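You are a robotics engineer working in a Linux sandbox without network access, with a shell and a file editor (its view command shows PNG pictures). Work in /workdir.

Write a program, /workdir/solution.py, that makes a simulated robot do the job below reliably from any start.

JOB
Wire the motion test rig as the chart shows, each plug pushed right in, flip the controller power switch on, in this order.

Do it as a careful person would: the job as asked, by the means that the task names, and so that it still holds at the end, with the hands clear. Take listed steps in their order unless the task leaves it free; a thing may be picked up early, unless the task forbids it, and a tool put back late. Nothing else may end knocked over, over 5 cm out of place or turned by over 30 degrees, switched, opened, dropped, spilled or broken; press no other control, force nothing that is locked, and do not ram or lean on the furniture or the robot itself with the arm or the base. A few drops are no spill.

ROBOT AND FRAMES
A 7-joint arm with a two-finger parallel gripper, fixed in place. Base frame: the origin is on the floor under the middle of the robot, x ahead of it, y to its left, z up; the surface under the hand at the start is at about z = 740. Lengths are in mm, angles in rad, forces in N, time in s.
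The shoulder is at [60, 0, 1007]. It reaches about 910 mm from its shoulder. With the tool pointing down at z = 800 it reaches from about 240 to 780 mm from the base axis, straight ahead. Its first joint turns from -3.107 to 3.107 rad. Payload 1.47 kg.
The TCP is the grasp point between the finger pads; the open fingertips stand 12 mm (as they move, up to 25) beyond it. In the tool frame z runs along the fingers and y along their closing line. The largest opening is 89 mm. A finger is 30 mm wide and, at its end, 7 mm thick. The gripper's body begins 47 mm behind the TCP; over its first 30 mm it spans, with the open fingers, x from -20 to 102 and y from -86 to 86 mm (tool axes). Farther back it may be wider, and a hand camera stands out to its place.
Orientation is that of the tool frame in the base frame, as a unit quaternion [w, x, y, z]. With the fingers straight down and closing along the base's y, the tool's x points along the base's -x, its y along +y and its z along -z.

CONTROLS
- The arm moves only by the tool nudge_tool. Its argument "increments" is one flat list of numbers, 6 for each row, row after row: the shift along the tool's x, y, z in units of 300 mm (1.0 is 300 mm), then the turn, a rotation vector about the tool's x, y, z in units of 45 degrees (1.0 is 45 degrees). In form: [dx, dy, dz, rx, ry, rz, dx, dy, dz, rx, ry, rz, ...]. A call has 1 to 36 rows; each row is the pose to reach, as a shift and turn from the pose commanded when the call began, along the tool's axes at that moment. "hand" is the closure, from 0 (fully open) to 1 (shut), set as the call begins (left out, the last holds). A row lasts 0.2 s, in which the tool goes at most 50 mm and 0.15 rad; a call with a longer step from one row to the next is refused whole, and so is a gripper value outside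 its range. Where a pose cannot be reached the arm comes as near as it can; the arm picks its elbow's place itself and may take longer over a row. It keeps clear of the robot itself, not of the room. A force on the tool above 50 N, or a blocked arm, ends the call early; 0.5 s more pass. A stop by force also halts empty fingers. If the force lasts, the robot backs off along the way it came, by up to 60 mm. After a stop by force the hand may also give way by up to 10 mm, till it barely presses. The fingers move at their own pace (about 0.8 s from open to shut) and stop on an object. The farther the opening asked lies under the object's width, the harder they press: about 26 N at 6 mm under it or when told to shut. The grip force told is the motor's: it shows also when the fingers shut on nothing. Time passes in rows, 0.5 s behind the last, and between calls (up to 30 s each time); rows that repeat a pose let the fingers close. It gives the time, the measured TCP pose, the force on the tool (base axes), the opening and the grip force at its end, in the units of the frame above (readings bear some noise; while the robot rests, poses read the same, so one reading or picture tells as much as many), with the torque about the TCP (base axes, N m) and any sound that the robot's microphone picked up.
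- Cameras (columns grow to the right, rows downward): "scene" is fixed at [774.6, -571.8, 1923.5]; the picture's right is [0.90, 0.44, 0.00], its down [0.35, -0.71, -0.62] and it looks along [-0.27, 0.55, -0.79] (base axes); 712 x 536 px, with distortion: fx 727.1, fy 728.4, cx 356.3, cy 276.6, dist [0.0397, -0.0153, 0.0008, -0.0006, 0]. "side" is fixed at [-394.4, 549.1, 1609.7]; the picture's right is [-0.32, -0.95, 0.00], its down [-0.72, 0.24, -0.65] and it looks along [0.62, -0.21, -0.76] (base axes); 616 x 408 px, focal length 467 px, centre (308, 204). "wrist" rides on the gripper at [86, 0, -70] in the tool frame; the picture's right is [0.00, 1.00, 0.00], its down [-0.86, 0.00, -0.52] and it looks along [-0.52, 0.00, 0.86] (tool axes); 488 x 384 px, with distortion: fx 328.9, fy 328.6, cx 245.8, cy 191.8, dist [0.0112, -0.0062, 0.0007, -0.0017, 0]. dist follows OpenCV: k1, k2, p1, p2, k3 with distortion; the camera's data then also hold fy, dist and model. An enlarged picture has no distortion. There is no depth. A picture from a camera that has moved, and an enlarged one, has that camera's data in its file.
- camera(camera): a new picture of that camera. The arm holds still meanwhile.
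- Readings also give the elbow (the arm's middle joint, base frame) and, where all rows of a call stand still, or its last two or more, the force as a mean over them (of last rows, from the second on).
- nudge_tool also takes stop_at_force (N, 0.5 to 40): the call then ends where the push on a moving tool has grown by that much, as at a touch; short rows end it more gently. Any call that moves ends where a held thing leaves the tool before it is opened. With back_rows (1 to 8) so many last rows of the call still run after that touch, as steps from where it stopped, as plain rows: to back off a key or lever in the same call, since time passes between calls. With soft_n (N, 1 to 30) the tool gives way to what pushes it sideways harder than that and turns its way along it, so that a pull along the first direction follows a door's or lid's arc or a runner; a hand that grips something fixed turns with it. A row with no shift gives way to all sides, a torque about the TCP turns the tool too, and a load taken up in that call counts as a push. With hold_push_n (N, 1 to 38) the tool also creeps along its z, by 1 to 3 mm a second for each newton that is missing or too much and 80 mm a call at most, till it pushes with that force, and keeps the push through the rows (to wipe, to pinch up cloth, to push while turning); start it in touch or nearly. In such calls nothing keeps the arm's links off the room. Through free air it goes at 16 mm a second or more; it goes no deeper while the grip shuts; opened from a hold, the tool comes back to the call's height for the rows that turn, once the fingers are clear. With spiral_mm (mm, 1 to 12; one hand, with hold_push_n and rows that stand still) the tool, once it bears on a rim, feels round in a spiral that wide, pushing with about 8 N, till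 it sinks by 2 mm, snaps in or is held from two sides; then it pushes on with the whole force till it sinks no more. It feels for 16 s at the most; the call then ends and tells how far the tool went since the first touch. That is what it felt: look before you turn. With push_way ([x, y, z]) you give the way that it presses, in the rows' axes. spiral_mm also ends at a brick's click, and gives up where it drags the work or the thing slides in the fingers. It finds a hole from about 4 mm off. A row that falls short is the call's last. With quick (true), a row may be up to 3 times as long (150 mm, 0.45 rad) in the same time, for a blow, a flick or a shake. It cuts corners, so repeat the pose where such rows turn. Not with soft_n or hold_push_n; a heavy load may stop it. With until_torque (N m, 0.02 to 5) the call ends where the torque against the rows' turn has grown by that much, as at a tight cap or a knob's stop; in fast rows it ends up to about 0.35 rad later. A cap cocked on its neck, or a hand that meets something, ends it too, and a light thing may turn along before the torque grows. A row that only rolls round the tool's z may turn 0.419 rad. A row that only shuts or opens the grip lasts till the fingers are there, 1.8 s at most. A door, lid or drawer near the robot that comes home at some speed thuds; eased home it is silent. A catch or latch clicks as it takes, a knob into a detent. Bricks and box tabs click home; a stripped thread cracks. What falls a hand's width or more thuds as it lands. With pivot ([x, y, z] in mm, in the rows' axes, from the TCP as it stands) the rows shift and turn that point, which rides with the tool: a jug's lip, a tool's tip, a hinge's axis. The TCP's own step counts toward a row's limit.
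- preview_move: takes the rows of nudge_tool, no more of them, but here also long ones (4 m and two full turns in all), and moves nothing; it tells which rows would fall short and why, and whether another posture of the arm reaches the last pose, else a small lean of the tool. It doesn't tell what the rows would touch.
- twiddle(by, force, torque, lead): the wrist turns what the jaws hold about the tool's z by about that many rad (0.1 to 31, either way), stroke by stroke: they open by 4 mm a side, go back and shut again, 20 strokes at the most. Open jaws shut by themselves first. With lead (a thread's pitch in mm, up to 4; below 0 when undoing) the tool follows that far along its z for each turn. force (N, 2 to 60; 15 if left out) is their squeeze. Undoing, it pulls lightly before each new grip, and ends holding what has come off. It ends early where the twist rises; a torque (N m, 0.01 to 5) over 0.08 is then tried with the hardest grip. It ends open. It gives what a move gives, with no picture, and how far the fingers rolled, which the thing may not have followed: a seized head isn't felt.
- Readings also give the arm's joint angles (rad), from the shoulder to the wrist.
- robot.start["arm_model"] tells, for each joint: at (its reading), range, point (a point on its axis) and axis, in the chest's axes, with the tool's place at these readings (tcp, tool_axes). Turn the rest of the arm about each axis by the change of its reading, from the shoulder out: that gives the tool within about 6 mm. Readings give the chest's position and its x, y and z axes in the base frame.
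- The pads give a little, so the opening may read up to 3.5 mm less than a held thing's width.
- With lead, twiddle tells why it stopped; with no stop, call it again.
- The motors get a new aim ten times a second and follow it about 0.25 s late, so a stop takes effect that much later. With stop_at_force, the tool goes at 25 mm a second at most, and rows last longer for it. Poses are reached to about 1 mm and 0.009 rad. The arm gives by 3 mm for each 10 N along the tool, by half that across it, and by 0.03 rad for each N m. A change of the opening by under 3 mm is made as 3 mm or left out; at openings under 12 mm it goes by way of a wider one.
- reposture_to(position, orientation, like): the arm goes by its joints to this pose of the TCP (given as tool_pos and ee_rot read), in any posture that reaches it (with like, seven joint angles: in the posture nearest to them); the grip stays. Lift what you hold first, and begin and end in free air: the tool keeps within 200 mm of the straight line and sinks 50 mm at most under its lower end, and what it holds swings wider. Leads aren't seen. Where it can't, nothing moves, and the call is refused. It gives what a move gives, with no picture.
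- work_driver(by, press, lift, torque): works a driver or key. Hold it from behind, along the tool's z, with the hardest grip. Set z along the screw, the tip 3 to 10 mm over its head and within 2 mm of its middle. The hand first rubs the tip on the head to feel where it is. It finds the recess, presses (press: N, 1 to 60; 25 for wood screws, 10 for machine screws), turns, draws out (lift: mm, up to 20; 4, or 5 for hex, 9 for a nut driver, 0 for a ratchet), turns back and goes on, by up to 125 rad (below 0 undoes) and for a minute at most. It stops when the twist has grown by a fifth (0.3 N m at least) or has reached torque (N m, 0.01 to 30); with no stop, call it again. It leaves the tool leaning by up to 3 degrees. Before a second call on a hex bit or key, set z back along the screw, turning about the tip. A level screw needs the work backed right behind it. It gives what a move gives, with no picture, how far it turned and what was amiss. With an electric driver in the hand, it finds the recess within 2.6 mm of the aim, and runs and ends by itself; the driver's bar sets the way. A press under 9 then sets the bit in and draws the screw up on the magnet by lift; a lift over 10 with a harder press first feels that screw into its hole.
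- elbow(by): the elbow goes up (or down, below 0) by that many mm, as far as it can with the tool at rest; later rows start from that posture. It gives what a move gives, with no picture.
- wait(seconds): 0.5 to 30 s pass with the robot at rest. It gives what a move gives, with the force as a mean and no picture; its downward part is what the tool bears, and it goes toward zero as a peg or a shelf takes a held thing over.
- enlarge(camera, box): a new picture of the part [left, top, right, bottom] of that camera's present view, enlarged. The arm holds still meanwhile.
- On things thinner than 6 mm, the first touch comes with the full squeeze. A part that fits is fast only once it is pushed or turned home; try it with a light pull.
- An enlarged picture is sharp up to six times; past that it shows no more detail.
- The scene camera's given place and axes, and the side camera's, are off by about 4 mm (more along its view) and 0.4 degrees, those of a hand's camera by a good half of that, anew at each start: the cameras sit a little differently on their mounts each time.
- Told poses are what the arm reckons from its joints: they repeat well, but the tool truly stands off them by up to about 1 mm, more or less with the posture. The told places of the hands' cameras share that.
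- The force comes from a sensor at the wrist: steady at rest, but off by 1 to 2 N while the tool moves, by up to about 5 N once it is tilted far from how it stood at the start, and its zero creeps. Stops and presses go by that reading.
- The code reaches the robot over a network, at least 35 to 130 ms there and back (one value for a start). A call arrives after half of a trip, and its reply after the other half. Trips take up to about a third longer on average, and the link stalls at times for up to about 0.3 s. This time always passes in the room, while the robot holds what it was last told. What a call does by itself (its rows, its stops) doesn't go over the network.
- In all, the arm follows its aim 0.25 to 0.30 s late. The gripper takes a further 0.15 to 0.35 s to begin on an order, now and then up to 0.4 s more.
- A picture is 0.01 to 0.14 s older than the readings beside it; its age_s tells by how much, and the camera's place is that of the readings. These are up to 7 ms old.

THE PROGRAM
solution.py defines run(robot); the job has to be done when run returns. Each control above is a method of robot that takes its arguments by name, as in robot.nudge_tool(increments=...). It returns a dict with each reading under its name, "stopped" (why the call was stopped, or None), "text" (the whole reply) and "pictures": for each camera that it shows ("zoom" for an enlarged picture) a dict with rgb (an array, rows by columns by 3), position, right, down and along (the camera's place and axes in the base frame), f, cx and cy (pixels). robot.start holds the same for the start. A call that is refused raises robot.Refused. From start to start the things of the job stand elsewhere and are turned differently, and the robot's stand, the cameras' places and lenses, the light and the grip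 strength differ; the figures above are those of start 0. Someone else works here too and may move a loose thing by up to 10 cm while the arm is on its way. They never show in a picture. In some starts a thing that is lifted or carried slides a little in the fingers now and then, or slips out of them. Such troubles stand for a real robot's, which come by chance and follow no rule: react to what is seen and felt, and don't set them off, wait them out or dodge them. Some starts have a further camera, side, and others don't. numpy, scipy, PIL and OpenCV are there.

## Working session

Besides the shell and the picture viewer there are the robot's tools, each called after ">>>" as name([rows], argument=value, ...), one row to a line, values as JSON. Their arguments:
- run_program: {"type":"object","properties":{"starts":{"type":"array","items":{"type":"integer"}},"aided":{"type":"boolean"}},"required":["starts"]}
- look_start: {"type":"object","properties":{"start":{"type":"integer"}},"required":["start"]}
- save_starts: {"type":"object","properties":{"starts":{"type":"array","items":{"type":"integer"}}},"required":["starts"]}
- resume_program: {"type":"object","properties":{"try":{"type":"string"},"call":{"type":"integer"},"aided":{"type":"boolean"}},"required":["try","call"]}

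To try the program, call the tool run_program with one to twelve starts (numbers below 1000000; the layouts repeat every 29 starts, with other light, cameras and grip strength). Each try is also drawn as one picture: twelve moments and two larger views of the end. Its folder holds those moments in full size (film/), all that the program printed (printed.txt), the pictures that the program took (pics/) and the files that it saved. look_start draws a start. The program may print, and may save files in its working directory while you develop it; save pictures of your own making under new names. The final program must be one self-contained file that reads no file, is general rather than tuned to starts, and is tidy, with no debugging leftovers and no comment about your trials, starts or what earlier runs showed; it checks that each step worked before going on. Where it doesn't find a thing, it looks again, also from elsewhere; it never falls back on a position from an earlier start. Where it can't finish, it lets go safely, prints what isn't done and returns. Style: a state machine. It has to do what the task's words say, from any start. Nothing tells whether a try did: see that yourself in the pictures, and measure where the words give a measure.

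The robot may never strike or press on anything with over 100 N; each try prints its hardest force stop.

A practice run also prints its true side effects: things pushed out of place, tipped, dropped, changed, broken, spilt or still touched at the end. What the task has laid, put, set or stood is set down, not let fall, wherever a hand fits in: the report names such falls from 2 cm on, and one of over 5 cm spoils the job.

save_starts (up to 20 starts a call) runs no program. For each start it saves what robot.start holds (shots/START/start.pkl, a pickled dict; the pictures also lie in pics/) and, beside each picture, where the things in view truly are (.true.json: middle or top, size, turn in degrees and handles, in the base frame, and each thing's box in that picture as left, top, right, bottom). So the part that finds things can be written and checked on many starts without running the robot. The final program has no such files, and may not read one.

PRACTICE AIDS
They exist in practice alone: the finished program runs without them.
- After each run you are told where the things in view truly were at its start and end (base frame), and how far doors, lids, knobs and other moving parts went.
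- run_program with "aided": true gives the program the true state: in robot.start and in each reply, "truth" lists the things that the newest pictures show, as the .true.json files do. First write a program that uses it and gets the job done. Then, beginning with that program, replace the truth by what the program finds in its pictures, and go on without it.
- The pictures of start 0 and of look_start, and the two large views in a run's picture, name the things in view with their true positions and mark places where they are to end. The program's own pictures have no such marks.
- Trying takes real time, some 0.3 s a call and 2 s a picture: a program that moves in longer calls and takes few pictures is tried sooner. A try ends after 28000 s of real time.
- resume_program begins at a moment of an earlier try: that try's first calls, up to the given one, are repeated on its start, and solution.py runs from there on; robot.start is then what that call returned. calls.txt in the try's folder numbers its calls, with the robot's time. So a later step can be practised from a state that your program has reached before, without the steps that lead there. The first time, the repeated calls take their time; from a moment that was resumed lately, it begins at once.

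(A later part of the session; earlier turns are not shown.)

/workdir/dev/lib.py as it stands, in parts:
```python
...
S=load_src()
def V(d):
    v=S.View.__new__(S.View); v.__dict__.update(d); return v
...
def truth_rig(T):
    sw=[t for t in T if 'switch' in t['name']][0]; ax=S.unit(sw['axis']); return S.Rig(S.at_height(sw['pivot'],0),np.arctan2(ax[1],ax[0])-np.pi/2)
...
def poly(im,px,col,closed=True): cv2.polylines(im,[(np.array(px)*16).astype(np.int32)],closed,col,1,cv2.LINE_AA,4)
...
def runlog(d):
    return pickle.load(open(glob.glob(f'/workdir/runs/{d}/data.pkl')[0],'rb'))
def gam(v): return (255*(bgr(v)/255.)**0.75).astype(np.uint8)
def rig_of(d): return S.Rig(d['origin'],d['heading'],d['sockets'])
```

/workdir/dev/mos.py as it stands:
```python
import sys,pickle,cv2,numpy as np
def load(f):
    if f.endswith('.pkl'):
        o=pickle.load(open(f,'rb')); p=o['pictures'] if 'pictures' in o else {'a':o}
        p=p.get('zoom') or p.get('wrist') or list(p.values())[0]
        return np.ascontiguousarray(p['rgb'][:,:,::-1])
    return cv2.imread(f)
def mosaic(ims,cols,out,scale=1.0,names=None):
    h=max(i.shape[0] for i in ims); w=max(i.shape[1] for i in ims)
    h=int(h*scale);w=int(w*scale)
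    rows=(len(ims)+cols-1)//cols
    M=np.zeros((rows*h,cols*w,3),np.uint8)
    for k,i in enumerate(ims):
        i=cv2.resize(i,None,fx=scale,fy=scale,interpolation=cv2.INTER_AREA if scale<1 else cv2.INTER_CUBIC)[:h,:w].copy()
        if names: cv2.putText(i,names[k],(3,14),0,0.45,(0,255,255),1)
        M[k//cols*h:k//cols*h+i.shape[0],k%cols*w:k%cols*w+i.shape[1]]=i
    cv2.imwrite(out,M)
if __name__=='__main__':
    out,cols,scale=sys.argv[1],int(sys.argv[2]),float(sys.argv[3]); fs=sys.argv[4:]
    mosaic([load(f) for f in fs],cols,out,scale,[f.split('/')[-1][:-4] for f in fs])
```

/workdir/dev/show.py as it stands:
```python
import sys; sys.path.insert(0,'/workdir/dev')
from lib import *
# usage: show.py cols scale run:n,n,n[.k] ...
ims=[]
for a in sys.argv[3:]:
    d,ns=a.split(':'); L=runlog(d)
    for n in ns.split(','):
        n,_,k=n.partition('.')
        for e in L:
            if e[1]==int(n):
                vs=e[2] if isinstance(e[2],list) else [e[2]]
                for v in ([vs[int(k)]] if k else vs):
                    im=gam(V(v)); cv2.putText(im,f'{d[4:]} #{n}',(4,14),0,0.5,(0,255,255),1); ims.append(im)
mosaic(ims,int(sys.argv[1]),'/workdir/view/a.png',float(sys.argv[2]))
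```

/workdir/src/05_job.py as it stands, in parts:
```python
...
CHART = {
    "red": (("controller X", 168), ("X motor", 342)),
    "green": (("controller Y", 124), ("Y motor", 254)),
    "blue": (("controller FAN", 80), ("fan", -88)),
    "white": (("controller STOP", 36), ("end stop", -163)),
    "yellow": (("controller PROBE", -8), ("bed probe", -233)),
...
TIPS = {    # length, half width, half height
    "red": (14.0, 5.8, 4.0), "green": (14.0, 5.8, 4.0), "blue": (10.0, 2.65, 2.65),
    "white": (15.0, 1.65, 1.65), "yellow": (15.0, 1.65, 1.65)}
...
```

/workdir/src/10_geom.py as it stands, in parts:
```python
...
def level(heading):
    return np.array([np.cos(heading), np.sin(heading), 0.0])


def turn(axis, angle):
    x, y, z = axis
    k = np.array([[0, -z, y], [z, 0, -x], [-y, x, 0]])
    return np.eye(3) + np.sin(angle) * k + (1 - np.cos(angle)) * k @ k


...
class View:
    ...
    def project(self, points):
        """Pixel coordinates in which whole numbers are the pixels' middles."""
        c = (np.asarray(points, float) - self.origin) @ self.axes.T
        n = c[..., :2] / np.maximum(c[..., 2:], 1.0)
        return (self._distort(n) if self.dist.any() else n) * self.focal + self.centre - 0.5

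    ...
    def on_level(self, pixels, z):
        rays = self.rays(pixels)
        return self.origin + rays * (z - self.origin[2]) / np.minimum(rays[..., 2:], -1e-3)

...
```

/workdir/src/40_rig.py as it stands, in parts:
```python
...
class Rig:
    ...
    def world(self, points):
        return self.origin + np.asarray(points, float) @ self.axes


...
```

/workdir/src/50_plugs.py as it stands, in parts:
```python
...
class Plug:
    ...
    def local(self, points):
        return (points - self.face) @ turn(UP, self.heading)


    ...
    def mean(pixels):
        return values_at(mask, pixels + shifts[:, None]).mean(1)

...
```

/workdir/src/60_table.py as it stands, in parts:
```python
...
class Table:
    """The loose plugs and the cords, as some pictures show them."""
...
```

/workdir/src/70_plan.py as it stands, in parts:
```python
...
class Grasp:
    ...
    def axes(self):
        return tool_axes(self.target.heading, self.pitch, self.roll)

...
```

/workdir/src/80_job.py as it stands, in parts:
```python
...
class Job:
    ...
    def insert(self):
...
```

>>> run_program(starts=[29,31,35,38,40,41])

```text
start 29: the program ran to its end; ended at 3732 s after 1669 calls; force stops 0; side effects: none; picture: runs/012_start29/film.png
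truly, at the start (base frame, mm): red lead middle [228.0, 438.0, 743.0]; red plug middle [83.0, 552.0, 747.0], turned 52.0 degrees; red plug middle [374.0, 323.0, 747.0], turned -128.0 degrees; green lead middle [88.0, 407.0, 743.0]; green plug middle [-26.0, 553.0, 747.0], turned 38.0 degrees; green plug middle [202.0, 261.0, 747.0], turned -142.0 degrees; blue lead middle [204.0, 584.0, 743.0]; blue plug middle [102.0, 736.0, 747.0], turned 34.0 degrees; blue plug middle [305.0, 431.0, 747.0], turned -146.0 degrees; white lead middle [520.0, 54.0, 743.0]; white plug middle [389.0, 185.0, 747.0], turned 46.0 degrees; white plug middle [656.0, -72.0, 747.0], turned -134.0 degrees; yellow lead middle [454.0, 227.0, 743.0]; yellow plug middle [365.0, 389.0, 747.0], turned 29.0 degrees; yellow plug middle [544.0, 64.0, 747.0], turned -151.0 degrees; controller power switch middle [483.0, 370.0, 818.0], turned to -0.0 degrees (shut 0.0, open 50.0)
truly, at the end (base frame, mm): red lead middle [226.0, 426.0, 759.0]; red plug middle [119.0, 535.0, 747.0], turned 125.0 degrees; red plug middle [340.0, 464.0, 778.0], turned -43.0 degrees; green lead middle [253.0, 421.0, 760.0]; green plug middle [279.0, 526.0, 778.0], turned -46.0 degrees; green plug middle [371.0, 434.0, 778.0], turned -45.0 degrees; blue lead middle [378.0, 324.0, 763.0]; blue plug middle [401.0, 401.0, 778.0], turned -46.0 degrees; blue plug middle [519.0, 283.0, 778.0], turned -48.0 degrees; white lead middle [443.0, 239.0, 759.0]; white plug middle [434.0, 372.0, 778.0], turned -45.0 degrees; white plug middle [574.0, 230.0, 778.0], turned -45.0 degrees; yellow lead middle [488.0, 202.0, 758.0]; yellow plug middle [465.0, 341.0, 778.0], turned -45.0 degrees; yellow plug middle [624.0, 181.0, 778.0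], turned -45.0 degrees; controller power switch middle [483.0, 370.0, 818.0], turned to -0.0 degrees (shut 0.0, open 50.0)
truly, parts that move: controller power switch turns from 0 (shut) to 50 (open) degrees: -0 at the start, -0 to -0 on the way, -0 at the end
not done: red plug into X motor
not done: power switch
{'survey': 46, 'insert': 73, 'lay_aside': 33, 'tug': 3} {'X motor': 33.3, 'fan': 1.3}

start 31: the program ran to its end; ended at 1142 s after 672 calls; force stops 0; side effects: none; picture: runs/012_start31/film.png
truly, at the start (base frame, mm): red lead middle [255.0, 421.0, 743.0]; red plug middle [91.0, 507.0, 747.0], turned 63.0 degrees; red plug middle [418.0, 334.0, 747.0], turned -118.0 degrees; green lead middle [165.0, 436.0, 743.0]; green plug middle [50.0, 581.0, 747.0], turned 38.0 degrees; green plug middle [280.0, 291.0, 747.0], turned -142.0 degrees; blue lead middle [319.0, 538.0, 743.0]; blue plug middle [211.0, 684.0, 747.0], turned 38.0 degrees; blue plug middle [437.0, 396.0, 747.0], turned -142.0 degrees; white lead middle [484.0, 309.0, 743.0]; white plug middle [342.0, 427.0, 747.0], turned 50.0 degrees; white plug middle [626.0, 191.0, 747.0], turned -131.0 degrees; yellow lead middle [564.0, 162.0, 743.0]; yellow plug middle [495.0, 331.0, 747.0], turned 17.0 degrees; yellow plug middle [648.0, -2.0, 747.0], turned -156.0 degrees; controller power switch middle [518.0, 405.0, 818.0], turned to -0.0 degrees (shut 0.0, open 50.0)
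truly, at the end (base frame, mm): red lead middle [387.0, 365.0, 760.0]; red plug middle [311.0, 341.0, 747.0], turned 52.0 degrees; red plug middle [375.0, 500.0, 778.0], turned -45.0 degrees; green lead middle [407.0, 344.0, 757.0]; green plug middle [327.0, 358.0, 747.0], turned 40.0 degrees; green plug middle [406.0, 469.0, 778.0], turned -45.0 degrees; blue lead middle [383.0, 418.0, 757.0]; blue plug middle [436.0, 436.0, 779.0], turned -45.0 degrees; blue plug middle [468.0, 410.0, 747.0], turned -130.0 degrees; white lead middle [480.0, 275.0, 758.0]; white plug middle [469.0, 407.0, 778.0], turned -45.0 degrees; white plug middle [610.0, 266.0, 778.0], turned -45.0 degrees; yellow lead middle [523.0, 237.0, 760.0]; yellow plug middle [500.0, 376.0, 778.0], turned -45.0 degrees; yellow plug middle [659.0, 217.0, 778.0], turned -45.0 degrees; controller power switch middle [518.0, 405.0, 818.0], turned to -0.0 degrees (shut 0.0, open 50.0)
truly, parts that move: controller power switch turns from 0 (shut) to 50 (open) degrees: -0 at the start, -0 to -0 on the way, -0 at the end
not done: red plug into X motor
not done: green plug into Y motor
not done: blue plug into fan
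not done: power switch
{'survey': 46, 'insert': 7, 'tug': 35, 'lay_aside': 1} {'fan': 5, 'controller FAN': 1, 'Y motor': 13.3, 'X motor': 15.899999999999999}

start 35: the program ran to its end; ended at 816 s after 423 calls; force stops 0; side effects: none; picture: runs/012_start35/film.png
truly, at the start (base frame, mm): red lead middle [118.0, 468.0, 743.0]; red plug middle [-4.0, 607.0, 747.0], turned 39.0 degrees; red plug middle [243.0, 331.0, 747.0], turned -138.0 degrees; green lead middle [225.0, 445.0, 743.0]; green plug middle [75.0, 553.0, 747.0], turned 53.0 degrees; green plug middle [375.0, 337.0, 747.0], turned -126.0 degrees; blue lead middle [248.0, 577.0, 743.0]; blue plug middle [137.0, 722.0, 747.0], turned 37.0 degrees; blue plug middle [360.0, 431.0, 747.0], turned -143.0 degrees; white lead middle [554.0, 172.0, 744.0]; white plug middle [479.0, 340.0, 747.0], turned 20.0 degrees; white plug middle [641.0, 10.0, 747.0], turned -154.0 degrees; yellow lead middle [493.0, 206.0, 743.0]; yellow plug middle [345.0, 315.0, 747.0], turned 55.0 degrees; yellow plug middle [645.0, 102.0, 747.0], turned -122.0 degrees; controller power switch middle [518.0, 405.0, 818.0], turned to -0.0 degrees (shut 0.0, open 50.0)
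truly, at the end (base frame, mm): red lead middle [249.0, 497.0, 762.0]; red plug middle [252.0, 623.0, 778.0], turned -45.0 degrees; red plug middle [375.0, 500.0, 778.0], turned -45.0 degrees; green lead middle [291.0, 451.0, 759.0]; green plug middle [314.0, 561.0, 778.0], turned -45.0 degrees; green plug middle [406.0, 469.0, 778.0], turned -45.0 degrees; blue lead middle [431.0, 315.0, 760.0]; blue plug middle [436.0, 436.0, 779.0], turned -45.0 degrees; blue plug middle [555.0, 318.0, 778.0], turned -45.0 degrees; white lead middle [482.0, 273.0, 760.0]; white plug middle [469.0, 407.0, 778.0], turned -45.0 degrees; white plug middle [610.0, 266.0, 778.0], turned -45.0 degrees; yellow lead middle [525.0, 238.0, 758.0]; yellow plug middle [500.0, 376.0, 778.0], turned -45.0 degrees; yellow plug middle [659.0, 217.0, 778.0], turned -44.0 degrees; controller power switch middle [518.0, 405.0, 818.0], turned to -0.0 degrees (shut 0.0, open 50.0)
truly, parts that move: controller power switch turns from 0 (shut) to 50 (open) degrees: -0 at the start, -0 to -0 on the way, -0 at the end
not done: power switch
{'survey': 11, 'insert': 10, 'reseat': 6} {}

start 38: the program ran to its end; ended at 929 s after 456 calls; force stops 0; side effects: none; picture: runs/012_start38/film.png
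truly, at the start (base frame, mm): red lead middle [353.0, 356.0, 743.0]; red plug middle [351.0, 541.0, 747.0], turned 0.0 degrees; red plug middle [355.0, 171.0, 747.0], turned -180.0 degrees; green lead middle [515.0, 269.0, 750.0]; green plug middle [509.0, 455.0, 747.0], turned 1.0 degrees; green plug middle [516.0, 85.0, 747.0], turned -179.0 degrees; blue lead middle [564.0, 403.0, 743.0]; blue plug middle [642.0, 569.0, 747.0], turned -18.0 degrees; blue plug middle [528.0, 221.0, 747.0], turned 162.0 degrees; white lead middle [454.0, -25.0, 743.0]; white plug middle [509.0, 152.0, 747.0], turned -17.0 degrees; white plug middle [399.0, -202.0, 747.0], turned 163.0 degrees; yellow lead middle [559.0, -166.0, 743.0]; yellow plug middle [529.0, 17.0, 747.0], turned 9.0 degrees; yellow plug middle [589.0, -349.0, 747.0], turned -171.0 degrees; controller power switch middle [603.0, 70.0, 818.0], turned to -0.0 degrees (shut 0.0, open 50.0)
truly, at the end (base frame, mm): red lead middle [478.0, 325.0, 761.0]; red plug middle [569.0, 412.0, 778.0], turned -90.0 degrees; red plug middle [569.0, 238.0, 779.0], turned -90.0 degrees; green lead middle [474.0, 254.0, 764.0]; green plug middle [569.0, 324.0, 778.0], turned -90.0 degrees; green plug middle [569.0, 194.0, 778.0], turned -90.0 degrees; blue lead middle [475.0, 46.0, 764.0]; blue plug middle [567.0, -18.0, 778.0], turned 90.0 degrees; blue plug middle [567.0, 150.0, 778.0], turned 90.0 degrees; white lead middle [482.0, 6.0, 759.0]; white plug middle [569.0, 106.0, 778.0], turned -90.0 degrees; white plug middle [569.0, -93.0, 778.0], turned -90.0 degrees; yellow lead middle [488.0, -53.0, 758.0]; yellow plug middle [569.0, 62.0, 778.0], turned -90.0 degrees; yellow plug middle [569.0, -163.0, 778.0],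 turned -90.0 degrees; controller power switch middle [603.0, 70.0, 818.0], turned to -0.0 degrees (shut 0.0, open 50.0)
truly, parts that move: controller power switch turns from 0 (shut) to 50 (open) degrees: -0 at the start, -0 to -0 on the way, -0 at the end
not done: power switch
{'survey': 14, 'insert': 10, 'tug': 2, 'lay_aside': 1, 'reseat': 6} {'fan': 1, 'controller FAN': 1.3}

start 40: the program ran to its end; ended at 779 s after 405 calls; force stops 0; side effects: none; picture: runs/012_start40/film.png
truly, at the start (base frame, mm): red lead middle [398.0, 295.0, 743.0]; red plug middle [368.0, 477.0, 747.0], turned 9.0 degrees; red plug middle [429.0, 112.0, 747.0], turned -170.0 degrees; green lead middle [440.0, 360.0, 743.0]; green plug middle [446.0, 545.0, 747.0], turned -2.0 degrees; green plug middle [434.0, 175.0, 747.0], turned 178.0 degrees; blue lead middle [543.0, 263.0, 743.0]; blue plug middle [535.0, 446.0, 747.0], turned 3.0 degrees; blue plug middle [552.0, 80.0, 747.0], turned -177.0 degrees; white lead middle [484.0, -45.0, 744.0]; white plug middle [482.0, 141.0, 747.0], turned 3.0 degrees; white plug middle [504.0, -229.0, 747.0], turned -177.0 degrees; yellow lead middle [471.0, -147.0, 743.0]; yellow plug middle [498.0, 36.0, 747.0], turned -8.0 degrees; yellow plug middle [444.0, -331.0, 747.0], turned 172.0 degrees; controller power switch middle [603.0, 70.0, 818.0], turned to -0.0 degrees (shut 0.0, open 50.0)
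truly, at the end (base frame, mm): red lead middle [477.0, 326.0, 762.0]; red plug middle [569.0, 412.0, 778.0], turned -90.0 degrees; red plug middle [569.0, 238.0, 778.0], turned -90.0 degrees; green lead middle [474.0, 263.0, 759.0]; green plug middle [569.0, 324.0, 778.0], turned -90.0 degrees; green plug middle [569.0, 194.0, 778.0], turned -90.0 degrees; blue lead middle [477.0, 69.0, 760.0]; blue plug middle [567.0, 150.0, 778.0], turned -90.0 degrees; blue plug middle [567.0, -18.0, 778.0], turned -90.0 degrees; white lead middle [482.0, 5.0, 759.0]; white plug middle [570.0, 106.0, 778.0], turned -90.0 degrees; white plug middle [569.0, -93.0, 778.0], turned -90.0 degrees; yellow lead middle [488.0, -52.0, 758.0]; yellow plug middle [569.0, 62.0, 778.0], turned -90.0 degrees; yellow plug middle [569.0, -163.0, 778.0], turned -90.0 degrees; controller power switch middle [603.0, 70.0, 818.0], turned to -0.0 degrees (shut 0.0, open 50.0)
truly, parts that move: controller power switch turns from 0 (shut) to 50 (open) degrees: -0 at the start, -0 to -0 on the way, -0 at the end
not done: blue plug into fan
not done: white plug into end stop
not done: yellow plug into bed probe
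not done: power switch
{'survey': 12, 'insert': 10, 'tug': 1, 'reseat': 6} {'controller X': 0.3}

start 41: the program ran to its end; ended at 779 s after 407 calls; force stops 0; side effects: none; picture: runs/012_start41/film.png
truly, at the start (base frame, mm): red lead middle [84.0, 544.0, 744.0]; red plug middle [-79.0, 628.0, 747.0], turned 63.0 degrees; red plug middle [250.0, 464.0, 747.0], turned -115.0 degrees; green lead middle [282.0, 460.0, 743.0]; green plug middle [172.0, 609.0, 747.0], turned 36.0 degrees; green plug middle [388.0, 308.0, 747.0], turned -144.0 degrees; blue lead middle [191.0, 486.0, 743.0]; blue plug middle [61.0, 616.0, 747.0], turned 47.0 degrees; blue plug middle [317.0, 352.0, 747.0], turned -135.0 degrees; white lead middle [457.0, 179.0, 743.0]; white plug middle [294.0, 268.0, 747.0], turned 61.0 degrees; white plug middle [619.0, 90.0, 747.0], turned -119.0 degrees; yellow lead middle [502.0, 120.0, 744.0]; yellow plug middle [381.0, 260.0, 747.0], turned 41.0 degrees; yellow plug middle [624.0, -20.0, 747.0], turned -139.0 degrees; controller power switch middle [483.0, 370.0, 818.0], turned to -0.0 degrees (shut 0.0, open 50.0)
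truly, at the end (base frame, mm): red lead middle [214.0, 461.0, 765.0]; red plug middle [217.0, 588.0, 778.0], turned -45.0 degrees; red plug middle [340.0, 465.0, 778.0], turned -45.0 degrees; green lead middle [252.0, 420.0, 758.0]; green plug middle [279.0, 525.0, 778.0], turned -45.0 degrees; green plug middle [371.0, 434.0, 778.0], turned -45.0 degrees; blue lead middle [392.0, 282.0, 762.0]; blue plug middle [401.0, 401.0, 779.0], turned -45.0 degrees; blue plug middle [520.0, 282.0, 778.0], turned -45.0 degrees; white lead middle [444.0, 239.0, 759.0]; white plug middle [434.0, 372.0, 778.0], turned -45.0 degrees; white plug middle [574.0, 231.0, 778.0], turned -45.0 degrees; yellow lead middle [488.0, 201.0, 761.0]; yellow plug middle [465.0, 340.0, 778.0], turned -45.0 degrees; yellow plug middle [624.0, 181.0, 778.0], turned -45.0 degrees; controller power switch middle [491.0, 378.0, 818.0], turned to 50.0 degrees (shut 0.0, open 50.0)
truly, parts that move: controller power switch turns from 0 (shut) to 50 (open) degrees: -0 at the start, -0 to 50 on the way, 50 at the end
the controller is switched on
{'survey': 13, 'insert': 12, 'lay_aside': 1, 'tug': 1} {'controller FAN': 1, 'controller X': 0.3}
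```

```bash
cd /workdir; for s in 35 38 40 41; do echo "== $s"; grep -E "gap|reseat" runs/012_start$s/log.txt | tail -22 | awk '{printf "%s | ", ($1=="gap")? $2" "$(NF-1)" "substr($NF,1,5) : $3}'; echo; done; sed -n 1,60p runs/012_start41/log.txt | cut -c1-260
```

```text
== 35
reseat | #342 probe -1.5 | #345 stop -1.5 | #346 fan -1.5 | #348 PROBE 13.25 | reseat | #362 probe 12.75 | reseat | #376 probe -1.25 | #379 stop -1.75 | #380 fan -1.75 | #382 PROBE -1.25 | #383 STOP -1.25 | #384 FAN -1.0 | #386 Y 6.0 | reseat | #402 probe 12.25 | reseat | #416 probe -1.75 | #419 stop -1.5 | #420 fan -1.5 | #422 PROBE 14.5 | 
== 38
#372 probe 12.25 | reseat | #387 probe 5.5 | reseat | #400 probe 12.75 | reseat | #413 probe 5.5 | reseat | #428 probe -1.25 | #429 stop -1.25 | #431 fan 7.25 | reseat | #443 probe 3.0 | reseat | #455 probe 12.75 | 
== 40
#316 probe None | #317 stop 3.25 | reseat | #330 stop None | #331 fan 3.5 | reseat | #345 fan None | #346 PROBE 4.0 | reseat | #359 PROBE 19.0 | reseat | #373 PROBE 3.75 | reseat | #389 PROBE 4.0 | reseat | #404 PROBE 4.25 | 
== 41
#383 probe 1.75 | #384 stop 1.5 | #386 fan 1.25 | #387 PROBE 1.75 | #389 STOP 1.25 | #390 FAN 1.5 | #391 Y 1.5 | #393 X 1.0 | #394 motor 1.25 | #396 motor 1.5 | 
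#0 0s find_rig 
#0 0s measure_sockets 
#13 18s survey 
     table #21 b(471,-100,92|1.33) b(104,-106,-88|1.32) g(386,-28,81|1.33) g(25,-87,-98|1.32) r(233,-76,-71|1.36) r(574,-191,107|1.34) w(-292,-80,-72|1.20) w(58,-182,105|1.19) y(-373,-154,-92|1.35) y(-9,-127,87|1.34)
#21 31s choose 
#21 31s aim ('green', 'controller Y', 1.32)
     table #23 b(105,-105,-89|1.28) g(27,-86,-98|1.30) w(59,-181,106|0.98) y(-6,-127,85|1.37)
#23 36s grip {'p': 0.0, 'r': 0.0, 'o': 26, 's': 5, 'l': 1.8, 'c': 0.0}
#29 49s lift 15.2
#30 50s carry 
#32 57s check_hold 
     held #33 [19.3, 0.0, 20.2] d [2.1, -0.2, 0.3] pitch 0.0 d -0.007 q 0.73 w 15.2
#33 57s insert 
     #39 STOP stopped in row 3: it sank and bears again, or is held from two sides;  the tool went since the first touch: [8.2, 8.2, 0.0] heard: snap F [-0.4, -1.1, 0.4] z 798.4 w 14.8
     push (32,) True face-socket [-0.2, 0.0, -3.2] F [-0.5, -1.1, 0.4] w 14.8 tilt [0.157, -0.007, 0.001]
#39 70s release 
#42 74s survey 
     table #50 b(105,-106,-89|1.34) b(471,-100,93|1.31) g(415,-16,84|1.34) r(575,-190,107|1.33) r(233,-76,-69|1.33) w(-292,-80,-73|1.22) w(58,-182,106|1.19) y(-373,-153,-92|1.34) y(-9,-127,86|1.33)
#50 84s choose 
#50 84s aim ('yellow', 'controller PROBE', 1.33)
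     table #52 y(-9,-126,86|1.36)
#52 89s grip {'p': 0.0, 'r': 0.0, 'o': 24, 's': 5, 'l': 6.0, 'c': 1.5}
#59 102s lift 14.0
#60 104s carry 
#62 110s check_hold 
     held #63 [20.0, 0.0, 24.5] d [0.9, -0.1, 0.3] pitch 0.0 d -0.004 q 0.75 w 14.0
#63 110s insert 
     #68 STOP stopped in row 3: it sank and bears again, or is held from two sides;  the tool went since the first touch: [9.3, 9.2, 1.1] heard: snap F [-0.7, -0.8, 0.4] z 803.3 w 14.0
     push (32,) True face-socket [0.0, -1.0, -2.7] F [-0.1, -1.1, 0.4] w 14.0 tilt [0.173, 0.016, -0.001]
#68 121s release 
#71 125s survey 
     table #80 b(104,-106,-90|1.35) b(471,-100,93|1.31) g(415,-16,85|1.33) r(574,-191,107|1.35) r(233,-76,-69|1.31) w(-293,-80,-73|1.23) w(58,-182,107|1.16) y(-300,-163,-91|1.36)
#80 137s choose 
#80 137s aim ('white', 'controller STOP', 1.16)
     table #82 w(58,-180,106|1.21)
#82 142s grip {'p': 0.0, 'r': 0.0, 'o': 26, 's': 5, 'l': 1.8, 'c': 0.0}
#88 154s lift 14.0
#89 156s carry 
#91 163s check_hold 
     held #92 [19.9, 0.0, 19.7] d [1.0, -0.2, 0.0] pitch 0.0 d -0.011 q 0.67 w 14.0
#92 163s insert 
     #98 STOP stopped in row 3: it sank and bears again, or is held from two sides;  the tool went since the first touch: [7.9, 7.8, 0.4] heard: snap F [-1.8, -1.4, 2.4] z 797.9 w 14.0
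     push (32,) True face-socket [-0.3, 0.1, -2.7] F [0.3, -2.3, 2.4] w 14.0 tilt [0.146, 0.002, 0.001]
#98 175s release 
#101 179s survey 
     table #109 b(471,-101,90|1.34) b(105,-106,-89|1.33) g(415,-16,84|1.34) r(233,-76,-69|1.33) r(575,-190,108|1.32) w(-263,-90,-70|1.22) y(-299,-162,-91|1.36)
#109 190s choose 
#109 190s aim ('blue', 'fan', 1.33)
     table #111 b(106,-106,-89|1.34)
#111 194s grip {'p': 0.0, 'r': 0.0, 'o': 26, 's': 5, 'l': 1.8, 'c': 0.0}
#119 208s lift 14.0
#120 210s carry 
#122 221s check_hold 
     held #123 [20.4, 0.0, 19.5] d [0.6, -0.0, 0.8] pitch 0.0 d 0.003 q 0.75 w 14.0
#123 221s insert 
     #127 STOP stopped in row 3: it sank and bears again, or is held from two sides;  the tool went since the first touch: [9.1, 8.7, 0.0] heard: snap F [-0.6, -1.2, 0.0] z 797.9 w 14.0
     push (32,) True face-socket [0.1, -0.4, -3.3] F [-0.4, -1.3, 0.0] w 14.0 tilt [0.153, 0.003, 0.001]
#127 232s release 
#130 236s survey 
     table #138 b(234,-124,83|1.08) g(417,-15,79|1.33) r(174,-115,-64|1.38) r(533,-186,94|1.35) w(-263,-91,-70|1.24) y(-298,-162,-91|1.36)
```

```bash
cd /workdir; python3 dev/show.py 4 0.62 012_start35:342,348,362,386 012_start38:372,387,431,443 012_start40:316,317,331,359
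```

```text
(no output)
```

View /workdir/view/a.png

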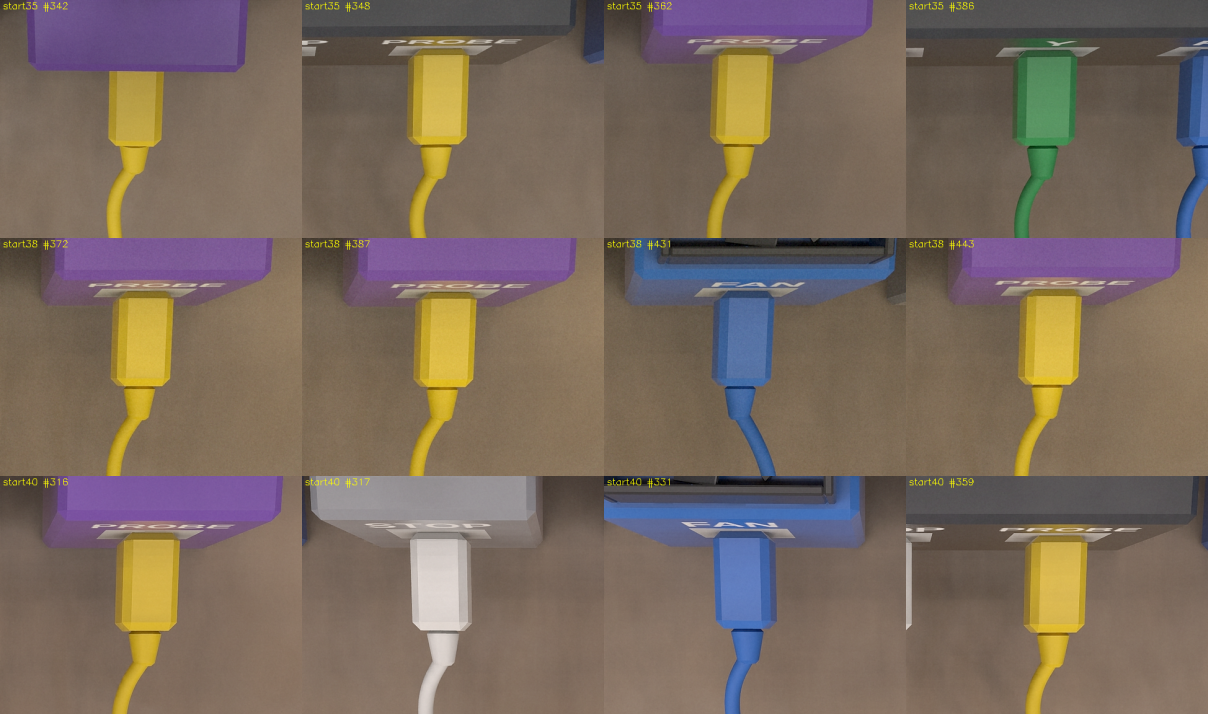

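```bash
cd /workdir; for s in 29 31 35 38 40 41; do echo "== $s"; grep -E "push " runs/012_start$s/log.txt | head -12 | sed 's/.*) \(True\|False\) face-socket/\1/; s/ F .*//' | tr '\n' ' '; echo; done; cat > dev/g1.py <<'E'
import sys; sys.path.insert(0,'dev')
from lib import *
ims=[]
for d,ns in (('012_start35',(342,348)),('012_start40',(316,317)),('012_start41',(383,387))):
    for e in runlog(d):
        if e[0]=='gap' and e[1] in ns:
            v=V(e[2]); rig=rig_of(e[3]); m=rig.sockets[e[4]]; im=gam(v); ax=S.turn(S.UP,rig.heading)
            poly(im,v.project(m+np.array([(0,-7,5),(0,7,5),(-24,7,5),(-24,-7,5)])@ax.T),(0,0,255))
            poly(im,v.project(m+np.array([(0,-12,10),(0,12,10),(0,12,-10),(0,-12,-10)])@ax.T),(0,255,0))
            print(d,e[1],np.round(rig.local(v.origin)-rig.local(m)),np.round(v.axes[2]@rig.axes.T,2))
            ims.append(im)
mosaic(ims,3,'view/a.png',0.8)
E
python3 dev/g1.py
```

```text
== 29
True [2.5, 0.8, -2.1] True [2.6, 0.8, -1.6] True [2.3, 0.7, -4.9] True [1.8, 1.9, -2.9] True [2.0, 1.3, -2.9] True [1.5, 0.6, -2.4] False [7.9, -16.6, 1.8] False [-5.5, -17.3, -8.9] False [-0.9, -14.5, -12.4] False [-14.5, -16.1, -14.8] True [2.1, 0.9, -3.0] True [1.9, 0.8, -3.1] 
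== 31
True [-0.8, 4.9, -3.7] True [-0.6, 4.0, -0.3] True [-1.3, 3.3, -3.6] True [-1.0, 4.0, -3.3] True [-1.8, 4.1, -1.9] True [-0.9, 4.7, -3.2] True [-0.7, 3.9, -3.8] 
== 35
True [1.1, 2.8, -1.4] True [1.5, 2.4, -4.0] True [1.7, 3.5, -1.8] True [1.2, 3.7, -3.3] True [2.1, 7.8, -6.4] True [1.6, 2.9, -3.1] False [2.2, -1.6, -0.1] True [2.3, 1.6, -0.9] True [1.5, 3.7, -5.2] True [2.3, 3.5, -2.5] True [2.6, 3.7, -3.7] False [1.1, -5.4, -0.1] 
== 38
True [2.6, 2.5, -2.8] True [2.0, 2.3, -2.2] True [1.9, 2.4, -1.9] True [1.5, 2.7, -2.8] True [2.0, 1.2, -5.0] True [2.8, 2.7, -3.1] True [4.1, 1.0, -3.8] True [2.3, 2.0, -3.4] True [2.5, 2.0, -3.6] True [2.1, 2.1, -1.8] False [1.0, 6.9, -5.4] False [1.0, -0.9, -2.8] 
== 40
True [2.1, -4.7, -5.8] True [1.2, -3.0, -3.5] True [1.4, -1.6, -3.3] True [1.4, -1.6, -3.2] True [1.6, -1.9, -3.5] True [1.4, -2.3, -3.3] True [1.3, -4.0, -1.4] True [2.0, -2.1, -1.9] True [2.2, -2.7, -1.9] True [1.2, -1.9, -3.1] False [2.3, 3.0, -4.5] False [1.8, -3.8, -0.1] 
== 41
True [-0.2, 0.0, -3.2] True [0.0, -1.0, -2.7] True [-0.3, 0.1, -2.7] True [0.1, -0.4, -3.3] True [0.1, -0.4, -1.9] True [0.6, -1.1, -4.2] True [-0.0, 0.3, -4.0] True [1.2, -0.4, -4.9] True [0.3, -0.8, -3.1] False [-0.4, -6.6, -1.3] False [0.0, -6.0, -1.2] True [-0.6, -1.1, -1.7] 
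012_start35 342 [ -1.  38. 212.] [ 0.04 -0.32 -0.95]
012_start35 348 [ 38. -25. 221.] [-0.   -0.2  -0.98]
012_start40 316 [ 40. -27. 216.] [-0.   -0.2  -0.98]
012_start40 317 [-30. -27. 216.] [-0.   -0.2  -0.98]
012_start41 383 [ 39. -26. 222.] [ 0.   -0.19 -0.98]
012_start41 387 [-41. -27. 222.] [ 0.   -0.19 -0.98]
```

View /workdir/view/a.png

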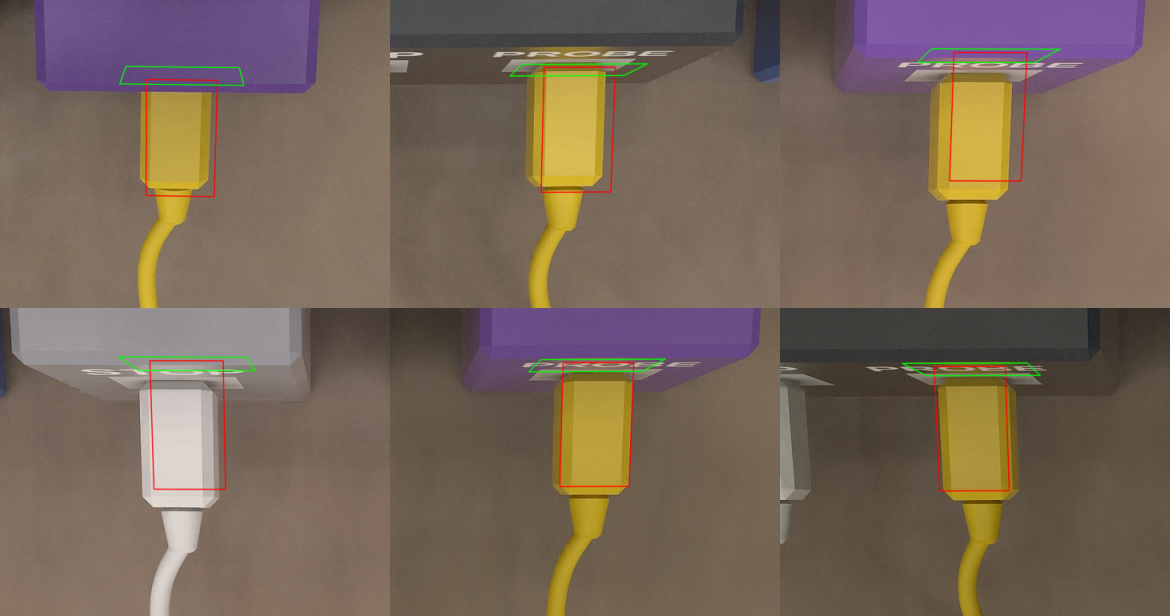

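```bash
cd /workdir; cat > dev/c1.py <<'E'
import sys; sys.path.insert(0,'dev')
from lib import *; import json
from scipy.optimize import least_squares
def truth(layout):
    T={}
    for f in glob.glob(f'shots/{layout}/pics/*.true.json'):
        J=json.load(open(f)); J=J if isinstance(J,list) else J.get('things',J)
        for t in J: T[(t['name'],tuple(t['centre']))]=t
    return list(T.values())
if __name__=='__main__':
  for s in (29,31,35,38,40,41):
    L=runlog(f'012_start{s}'); T=truth(s%29); e=L[0]; rig=rig_of(e[3]); tr=truth_rig(T); tr.origin=tr.world([0,-25,0])
    obs=[]
    for ee in L[:2]:
      for d in ee[2]:
        v=V(d)
        for p in S.Table([v],rig,[]).plugs:
            c=p.face+S.level(p.heading)*(S.TIPS[p.colour][0]-32)/2
            t=min((t for t in T if t['name']==p.colour+' plug'),key=lambda t:np.linalg.norm(t['centre']-c))
            if np.linalg.norm(t['centre']-c)<12 and p.colour!='white': obs.append((v,c,np.array(t['centre'],float)))
    def res(m):
        out=[]
        for v,c,t in obs:
            R=v.tool[1]; w=V(dict(v.__dict__)); px=v.project(c); w.origin=v.origin+R@m[:3]; w.axes=v.axes@S.Rotation.from_rotvec(R@m[3:]/1000).as_matrix().T
            out+=list((w.on_level(px,747)-t)[:2])
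        return np.r_[out,m/10]
    f=least_squares(res,np.zeros(6),loss='soft_l1',f_scale=.5)
    E=np.array([(c-t)@rig.axes.T for v,c,t in obs])
    print(s,len(obs),'mean err uv',E.mean(0)[:2].round(1),'fit',f.x.round(1),'rms',np.std(res(f.x)[:-6]).round(2),'socket v',np.round([tr.local(p)[1] for p in rig.sockets.values()],1).mean().round(1),'u',np.round([tr.local(p)[0]-dict(e for v in S.CHART.values() for e in v)[n] for n,p in rig.sockets.items()],1))
E
python3 dev/c1.py
```

```text
29 14 mean err uv [ 0.1 -0.1] fit [-0.1  1.6  0.5  1.7  0.1  0.4] rms 1.53 socket v -4.7 u [-2.5 -2.7 -2.1 -2.3 -2.5 -2.9 -2.4 -2.7 -2.6 -2.6]
31 12 mean err uv [ 0.4 -1.2] fit [-1.4 -3.9  0.  -8.8  5.2 -3. ] rms 0.59 socket v -8.7 u [1.3 0.2 1.7 1.1 1.2 1.5 1.5 2.2 1.3 2.8]
35 10 mean err uv [ 0.1 -1. ] fit [ 1.2 -0.7  0.4 -2.3 -0.5  1.4] rms 0.42 socket v -7.0 u [-3.  -3.2 -2.3 -2.3 -2.8 -2.7 -2.6 -2.2 -2.3 -1.8]
38 9 mean err uv [0.2 1.3] fit [-0.4  4.1  1.1  8.8 -2.2 -0.8] rms 0.45 socket v -4.8 u [-2.9 -3.7 -2.8 -3.1 -2.8 -2.8 -2.6 -2.8 -2.8 -2.5]
40 12 mean err uv [ 2.1 -0.5] fit [ 4.6  1.4  1.7 -0.5 -8.8 -1.6] rms 0.64 socket v -1.5 u [-1.4 -1.2 -1.7 -1.4 -1.5 -1.9 -1.5 -2.2 -1.4 -2.2]
41 14 mean err uv [-0.1  0.3] fit [ 3.   1.5  0.9  2.9 -7.2  2.9] rms 0.71 socket v -3.3 u [ 0.3  0.1  0.5  0.5  0.3 -0.2  0.3 -0.1  0.1 -0.2]
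```

```bash
cd /workdir; grep -n -B12 -A22 "False face" runs/012_start41/log.txt | cut -c1-230 | head -52; echo; grep -m1 -B14 -A12 "False face" runs/012_start29/log.txt | cut -c1-230; grep -E " lift " runs/012_start29/log.txt | awk '{printf "%s ",$4}'
```

```text
150-#332 630s survey 
151-     table #340 b(118,-131,39|1.33)
152-#340 642s choose 
153-#340 642s aim ('blue', 'controller FAN', 1.33)
154-     table #342 b(116,-132,39|1.24)
155-#342 646s grip {'p': 0.0, 'r': 0.0, 'o': 26, 's': 5, 'l': 1.8, 'c': 0.0}
156-#350 660s lift 14.0
157-#351 661s carry 
158-#353 667s check_hold 
159-     held #354 [20.1, -0.0, 20.2] d [1.5, -0.3, 0.4] pitch 0.0 d -0.001 q 0.77 w 14.0
160-#354 667s insert 
161-     #359   the tool went since the first touch: [2.6, 1.6, -0.9] F [-7.7, -11.1, 2.7] z 797.4 w 14.0
162:     push (32,) False face-socket [-0.4, -6.6, -1.3] F [-2.4, -13.3, 2.7] w 14.0 tilt [0.005, 0.024, 0.0]
163-#361 694s check_hold 
164-     held #362 [21.7, -0.3, 20.6] d [0.1, -0.2, -0.6] pitch 0.0 d -0.028 q 0.79 w 14.0
165-#362 694s insert 
166-     #368   the tool went since the first touch: [2.6, 1.0, -1.5] F [-2.9, -9.2, 10.2] z 796.7 w 14.0
167:     push (32,) False face-socket [0.0, -6.0, -1.2] F [-4.5, -8.6, 10.2] w 14.0 tilt [-0.006, 0.061, -0.001]
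168-#370 722s check_hold 
169-     held #371 [21.8, -0.5, 20.1] d [-0.6, 0.5, -0.6] pitch 0.0 d -0.03 q 0.79 w 14.0
170-#371 722s insert 
171-     #377 STOP stopped in row 3: it sank and bears again, or is held from two sides;  the tool went since the first touch: [8.4, 7.9, 1.9] heard: snap F [-0.4, -0.4, 0.3] z 799.6 w 14.0
172-     push (32,) True face-socket [-0.6, -1.1, -1.7] F [0.0, -0.6, 0.3] w 14.0 tilt [0.17, 0.009, -0.002]
173-#377 736s release 
174-#380 741s survey 
175-#380 741s inspect 
176-     gap #383 bed probe 1.75
177-     gap #384 end stop 1.5
178-     gap #386 fan 1.25
179-     gap #387 controller PROBE 1.75
180-     gap #389 controller STOP 1.25
181-     gap #390 controller FAN 1.5
182-     gap #391 controller Y 1.5
183-     gap #393 controller X 1.0
184-     gap #394 Y motor 1.25
185-     gap #396 X motor 1.5
186-#396 754s flip_switch 
187-     #401   heard: click F [-0.7, -1.6, 1.2] z 840.7 w 44.4
188-     #403 STOP stopped in row 13: the force on the tool changed by as much as was ask  F [0.1, -0.6, 0.2] z 840.9 w 44.0
189-#406 776s finish 

     push (32,) True face-socket [1.5, 0.6, -2.4] F [-0.1, -1.2, -1.4] w 14.0 tilt [0.14, 0.019, 0.001]
#190 362s release 
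#193 367s survey 
     table #202 b(56,-15,47|1.01) g(126,-251,-98|1.26) g(489,-207,83|1.25) r(230,-208,105|1.35)
#202 379s choose 
#202 379s aim ('red', 'X motor', 1.35)
     table #204 r(227,-208,105|1.30)
#204 384s grip {'p': 0.12, 'r': 0.0, 'o': 26, 's': 5, 'l': 1.8, 'c': 0.2}
#209 396s lift 14.0
#210 397s carry 
#212 407s check_hold 
     held #213 [19.3, -0.0, 25.0] d [-1.7, -0.1, 5.7] pitch 0.12 d 0.065 q 0.6 w 14.0
#213 407s insert 
     #216   the tool went since the first touch: [-3.7, 4.2, 2.8] F [-5.5, -5.8, -2.4] z 807.0 w 14.0
     push (32,) False face-socket [7.9, -16.6, 1.8] F [-0.2, -8.0, -2.4] w 14.0 tilt [0.015, 0.044, 0.003]
#218 432s check_hold 
     held #219 [17.7, -0.1, 30.7] d [-0.7, 0.3, 0.5] pitch 0.19 d -0.022 q 0.58 w 14.0
#219 432s insert 
     #225   the tool went since the first touch: [4.5, -4.7, -7.3] F [-4.3, -6.5, 1.5] z 796.7 w 14.0
     push (32,) False face-socket [-5.5, -17.3, -8.9] F [-1.6, -7.6, 1.5] w 14.0 tilt [0.005, 0.006, -0.007]
#227 456s check_hold 
     held #228 [16.9, 0.1, 31.1] d [-0.3, -0.0, 0.3] pitch 0.19 d -0.029 q 0.6 w 14.0
#228 456s insert 
     #234 STOP stopped in row 3: it sank and bears again, or is held from two sides;  the tool went since the first touch: [6.8, 3.9, -8.9] F [-1.0, 0.2, -0.1] z 796.8 w 14.0
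     push (32,) False face-socket [-0.9, -14.5, -12.4] F [0.8, -0.6, -0.1] w 14.0 tilt [0.172, 0.015, 0.012]
     #235   the tool went since the first touch: [8.6, -10.1, -2.0] F [-5.5, -8.3, -0.7] z 794.7 w 14.0
     push (38,) False face-socket [-14.5, -16.1, -14.8] F [-2.0, -9.8, -0.7] w 14.0 tilt [0.19, -0.001, 0.008]
15.2 14.0 14.0 14.0 14.0 14.0 14.0 14.7 15.2 14.0 14.0 14.0 14.0 14.0 14.0 14.0 14.0 14.0 14.0 14.5 14.0 14.0 14.0 14.0 14.0 14.0 14.0 14.0 14.0 14.0 14.0 14.0 14.0 14.0 14.0 14.0 14.0 14.0 14.0 14.0 14.0 14.0 
```

```bash
cd /workdir; grep -vE "choose|survey|carry|check_hold|release|heard: snap| push | insert" runs/012_start31/log.txt | cut -c1-220 | sed -n 14,92p
```

```text
     held #57 [20.2, -0.0, 19.9] d [-1.6, 0.4, 0.8] pitch 0.0 d -0.003 q 0.62 w 14.1
     table #73 b(414,6,82|1.32) b(54,-36,-96|0.95) g(452,-179,82|1.24) g(90,-222,-96|1.18) r(436,-204,99|1.29) w(-224,-49,-91|1.24) y(-38,-44,61|1.38) y(-376,-167,-109|1.32)
#73 131s aim ('yellow', 'controller PROBE', 1.38)
     table #75 y(-39,-44,62|1.26)
#75 136s grip {'p': 0.0, 'r': -0.2, 'o': 23, 's': 5, 'l': 1.2, 'c': 0.9}
#83 150s lift 14.7
     held #87 [20.3, -0.0, 23.8] d [1.2, 0.7, 1.5] pitch 0.0 d 0.003 q 0.56 w 14.7
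     table #103 b(414,6,82|1.32) b(54,-36,-94|0.93) g(452,-180,82|1.24) g(89,-222,-97|1.23) r(436,-204,100|1.30) w(-231,-47,-67|1.28) y(-293,-173,-96|1.38)
#103 183s aim ('white', 'end stop', 1.28)
     table #105 w(-233,-46,-66|1.22)
#105 188s grip {'p': 0.22, 'r': 0.0, 'o': 26, 's': 5, 'l': 1.8, 'c': 0.4}
#111 201s lift 14.1
     held #115 [18.5, -0.0, 27.5] d [-0.4, 0.3, 1.4] pitch 0.22 d 0.002 q 0.65 w 14.1
     table #129 b(413,6,82|1.32) b(53,-36,-96|0.99) g(452,-179,81|1.24) g(89,-222,-96|1.22) r(435,-204,98|1.29) y(-286,-173,-95|1.35)
#129 233s aim ('yellow', 'bed probe', 1.35)
     table #131 y(-286,-174,-94|1.35)
#131 239s grip {'p': 0.12, 'r': 0.0, 'o': 26, 's': 5, 'l': 1.8, 'c': 0.2}
#136 252s lift 14.1
     held #140 [19.9, 0.0, 23.6] d [-0.6, 0.3, 1.0] pitch 0.12 d -0.003 q 0.73 w 14.1
     table #155 b(414,6,83|1.31) b(54,-36,-95|0.98) g(452,-179,81|1.25) g(89,-222,-97|1.22) r(436,-204,99|1.31)
#155 284s aim ('blue', 'fan', 0.98)
     table #157 b(50,-38,-96|1.03)
#157 289s tug 
     tugplan None
     table #165 b(414,6,84|1.29) b(54,-36,-96|0.98) g(452,-179,82|1.25) g(90,-222,-96|1.20) r(436,-204,99|1.30)
#165 300s aim ('blue', 'fan', 0.98)
     table #167 b(50,-38,-96|1.03)
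#167 305s tug 
     tugplan None
     table #175 b(414,6,82|1.32) b(53,-37,-95|1.02) g(452,-180,82|1.25) g(89,-222,-96|1.19) r(436,-204,100|1.30)
#175 316s aim ('green', 'controller Y', 1.19)
     table #177 g(90,-223,-96|1.27)
#177 320s grip {'p': 0.0, 'r': 0.0, 'o': 26, 's': 5, 'l': 1.8, 'c': 0.0}
#185 334s lift 14.7
     held #189 [19.9, 0.0, 19.3] d [0.0, 0.3, 1.4] pitch 0.0 d -0.024 q 0.78 w 15.3
     table #204 b(414,6,82|1.32) b(55,-36,-95|0.95) g(416,-182,96|1.20) r(409,-199,104|1.29)
#204 368s aim ('blue', 'controller FAN', 1.32)
     table #206 b(413,6,82|1.23)
#206 374s grip {'p': 0.0, 'r': -0.28, 'o': 23, 's': 5, 'l': 1.2, 'c': 1.1}
#214 388s lift 15.3
     held #218 [19.8, 0.0, 24.9] d [-0.3, -1.3, 1.7] pitch 0.0 d 0.024 q 0.49 w 15.3
#218 408s lay_aside 
     #220 STOP stopped in row 13: the force on the tool changed by as much as was ask  F [-0.3, 0.0, 0.6] z 773.4 w 15.3
     table #231 b(112,-111,-25|1.32) b(54,-36,-70|1.27) g(407,-180,93|1.23) r(401,-197,104|1.28)
#231 430s aim ('blue', 'fan', 1.27)
     table #233 b(111,-112,-26|1.30) b(52,-36,-69|0.78)
     table #244 b(111,-112,-23|1.34) b(54,-36,-71|1.25) g(407,-181,94|1.26) r(401,-198,103|1.18)
#244 447s aim ('green', 'Y motor', 1.26)
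     table #246 g(408,-181,92|1.28) r(402,-197,104|1.35)
#246 452s tug 
     tugplan None
     table #254 b(111,-111,-24|1.34) b(53,-37,-70|1.25) g(408,-180,94|1.23) r(401,-197,103|1.25)
#254 463s aim ('blue', 'fan', 1.25)
     table #256 b(111,-112,-26|1.30) b(61,-38,-86|0.69)
     table #264 b(111,-111,-24|1.33) b(54,-36,-70|1.26) g(407,-180,95|1.21) r(401,-197,103|1.26)
#264 477s aim ('green', 'Y motor', 1.21)
     table #266 g(408,-180,92|1.29) r(402,-197,104|1.35)
#266 483s tug 
     tugplan None
     table #275 b(111,-111,-24|1.34) b(54,-36,-70|1.27) g(407,-180,95|1.20) r(401,-197,104|1.28)
#275 496s aim ('blue', 'fan', 1.27)
     table #277 b(111,-112,-26|1.29) b(52,-36,-69|0.84)
#277 500s tug 
     tugplan None
     table #285 b(111,-111,-24|1.32) b(53,-36,-71|1.29) g(408,-180,95|1.19) r(401,-197,104|1.29)
#285 510s aim ('blue', 'controller FAN', 1.32)
     table #287 b(111,-113,-24|1.33)
#287 515s grip {'p': 0.0, 'r': 0.0, 'o': 26, 's': 5, 'l': 1.8, 'c': 0.0}
#295 528s lift 14.1
     held #299 [20.6, -0.0, 20.7] d [1.4, 0.3, 1.8] pitch 0.0 d 0.117 q 0.73 w 14.1
     table #316 g(407,-181,94|1.23) r(401,-197,105|1.28)
#316 563s aim ('green', 'Y motor', 1.23)
     table #318 g(408,-180,92|1.28) r(402,-197,104|1.35)
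#318 569s tug 
     tugplan None
     table #327 b(54,-33,-78|0.95) g(407,-181,93|1.24) r(401,-198,105|1.29)
#327 582s aim ('red', 'X motor', 1.29)
     table #329 g(408,-181,92|1.32) r(401,-197,104|1.30)
#329 587s tug 
```

```bash
cd /workdir; python3 dev/show.py 3 0.8 012_start31:157,233,246,218 012_start29:204,213; grep -E "tugplan|descend" runs/012_start31/log.txt | uniq -c | head -12;  grep -A3 -B4 " tug " runs/012_start{38,40,41}/log.txt -h | cut -c1-200
```

```text
      6      tugplan None
      1      tugplan ([326.0, -164.0], [215.0, -210.0])
      1      tugplan ([191.0, -217.0], [80.0, -171.0])
     11      tugplan None
      1      tugplan ([34.0, -201.0], [2.0, -122.0])
      1      tugplan None
      1      tugplan ([98.0, -198.0], [13.0, -113.0])
     13      tugplan None
     table #166 b(154,-50,-108|1.35) b(503,63,72|1.33) g(388,-67,55|1.32) r(471,-227,90|1.32) r(107,-223,-89|1.31)
#166 310s choose 
#166 310s aim ('blue', 'fan', 1.35)
     table #168 b(152,-47,-107|1.22)
#168 316s tug 
     tugplan None
#168 316s survey 
     table #177 b(154,-50,-108|1.36) b(503,63,72|1.32) g(388,-66,55|1.31) r(471,-227,89|1.35) r(107,-223,-89|1.32)
--
#288 568s choose 
#288 568s aim ('blue', 'controller FAN', 1.34)
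     table #290 b(151,-71,52|1.39)
#290 572s grip {'p': 0.0, 'r': 0.0, 'o': 26, 's': 5, 'l': 1.8, 'c': 0.0}
#301 591s tug 
     tugplan ([81.0, -116.0], [-5.0, -200.0])
     table #303 
#314 616s survey 
--
#270 492s choose 
#270 492s aim ('red', 'controller X', 0.69)
     table #272 r(46,-151,-79|0.83)
     table #274 r(48,-152,-78|0.84)
#274 499s tug 
     tugplan ([97.0, -161.0], [175.0, -194.0])
     table #276 
#286 522s survey 
--
#218 398s choose 
#218 398s aim ('red', 'controller X', 1.3)
     table #220 b(84,-123,8|1.22) r(67,-178,-144|0.97)
#220 405s grip {'p': 0.0, 'r': 0.0, 'o': 26, 's': 5, 'l': 1.8, 'c': 0.0}
#228 421s tug 
     tugplan ([116.0, -135.0], [236.0, -135.0])
     table #230 b(87,-124,11|1.23)
#240 446s survey 
```

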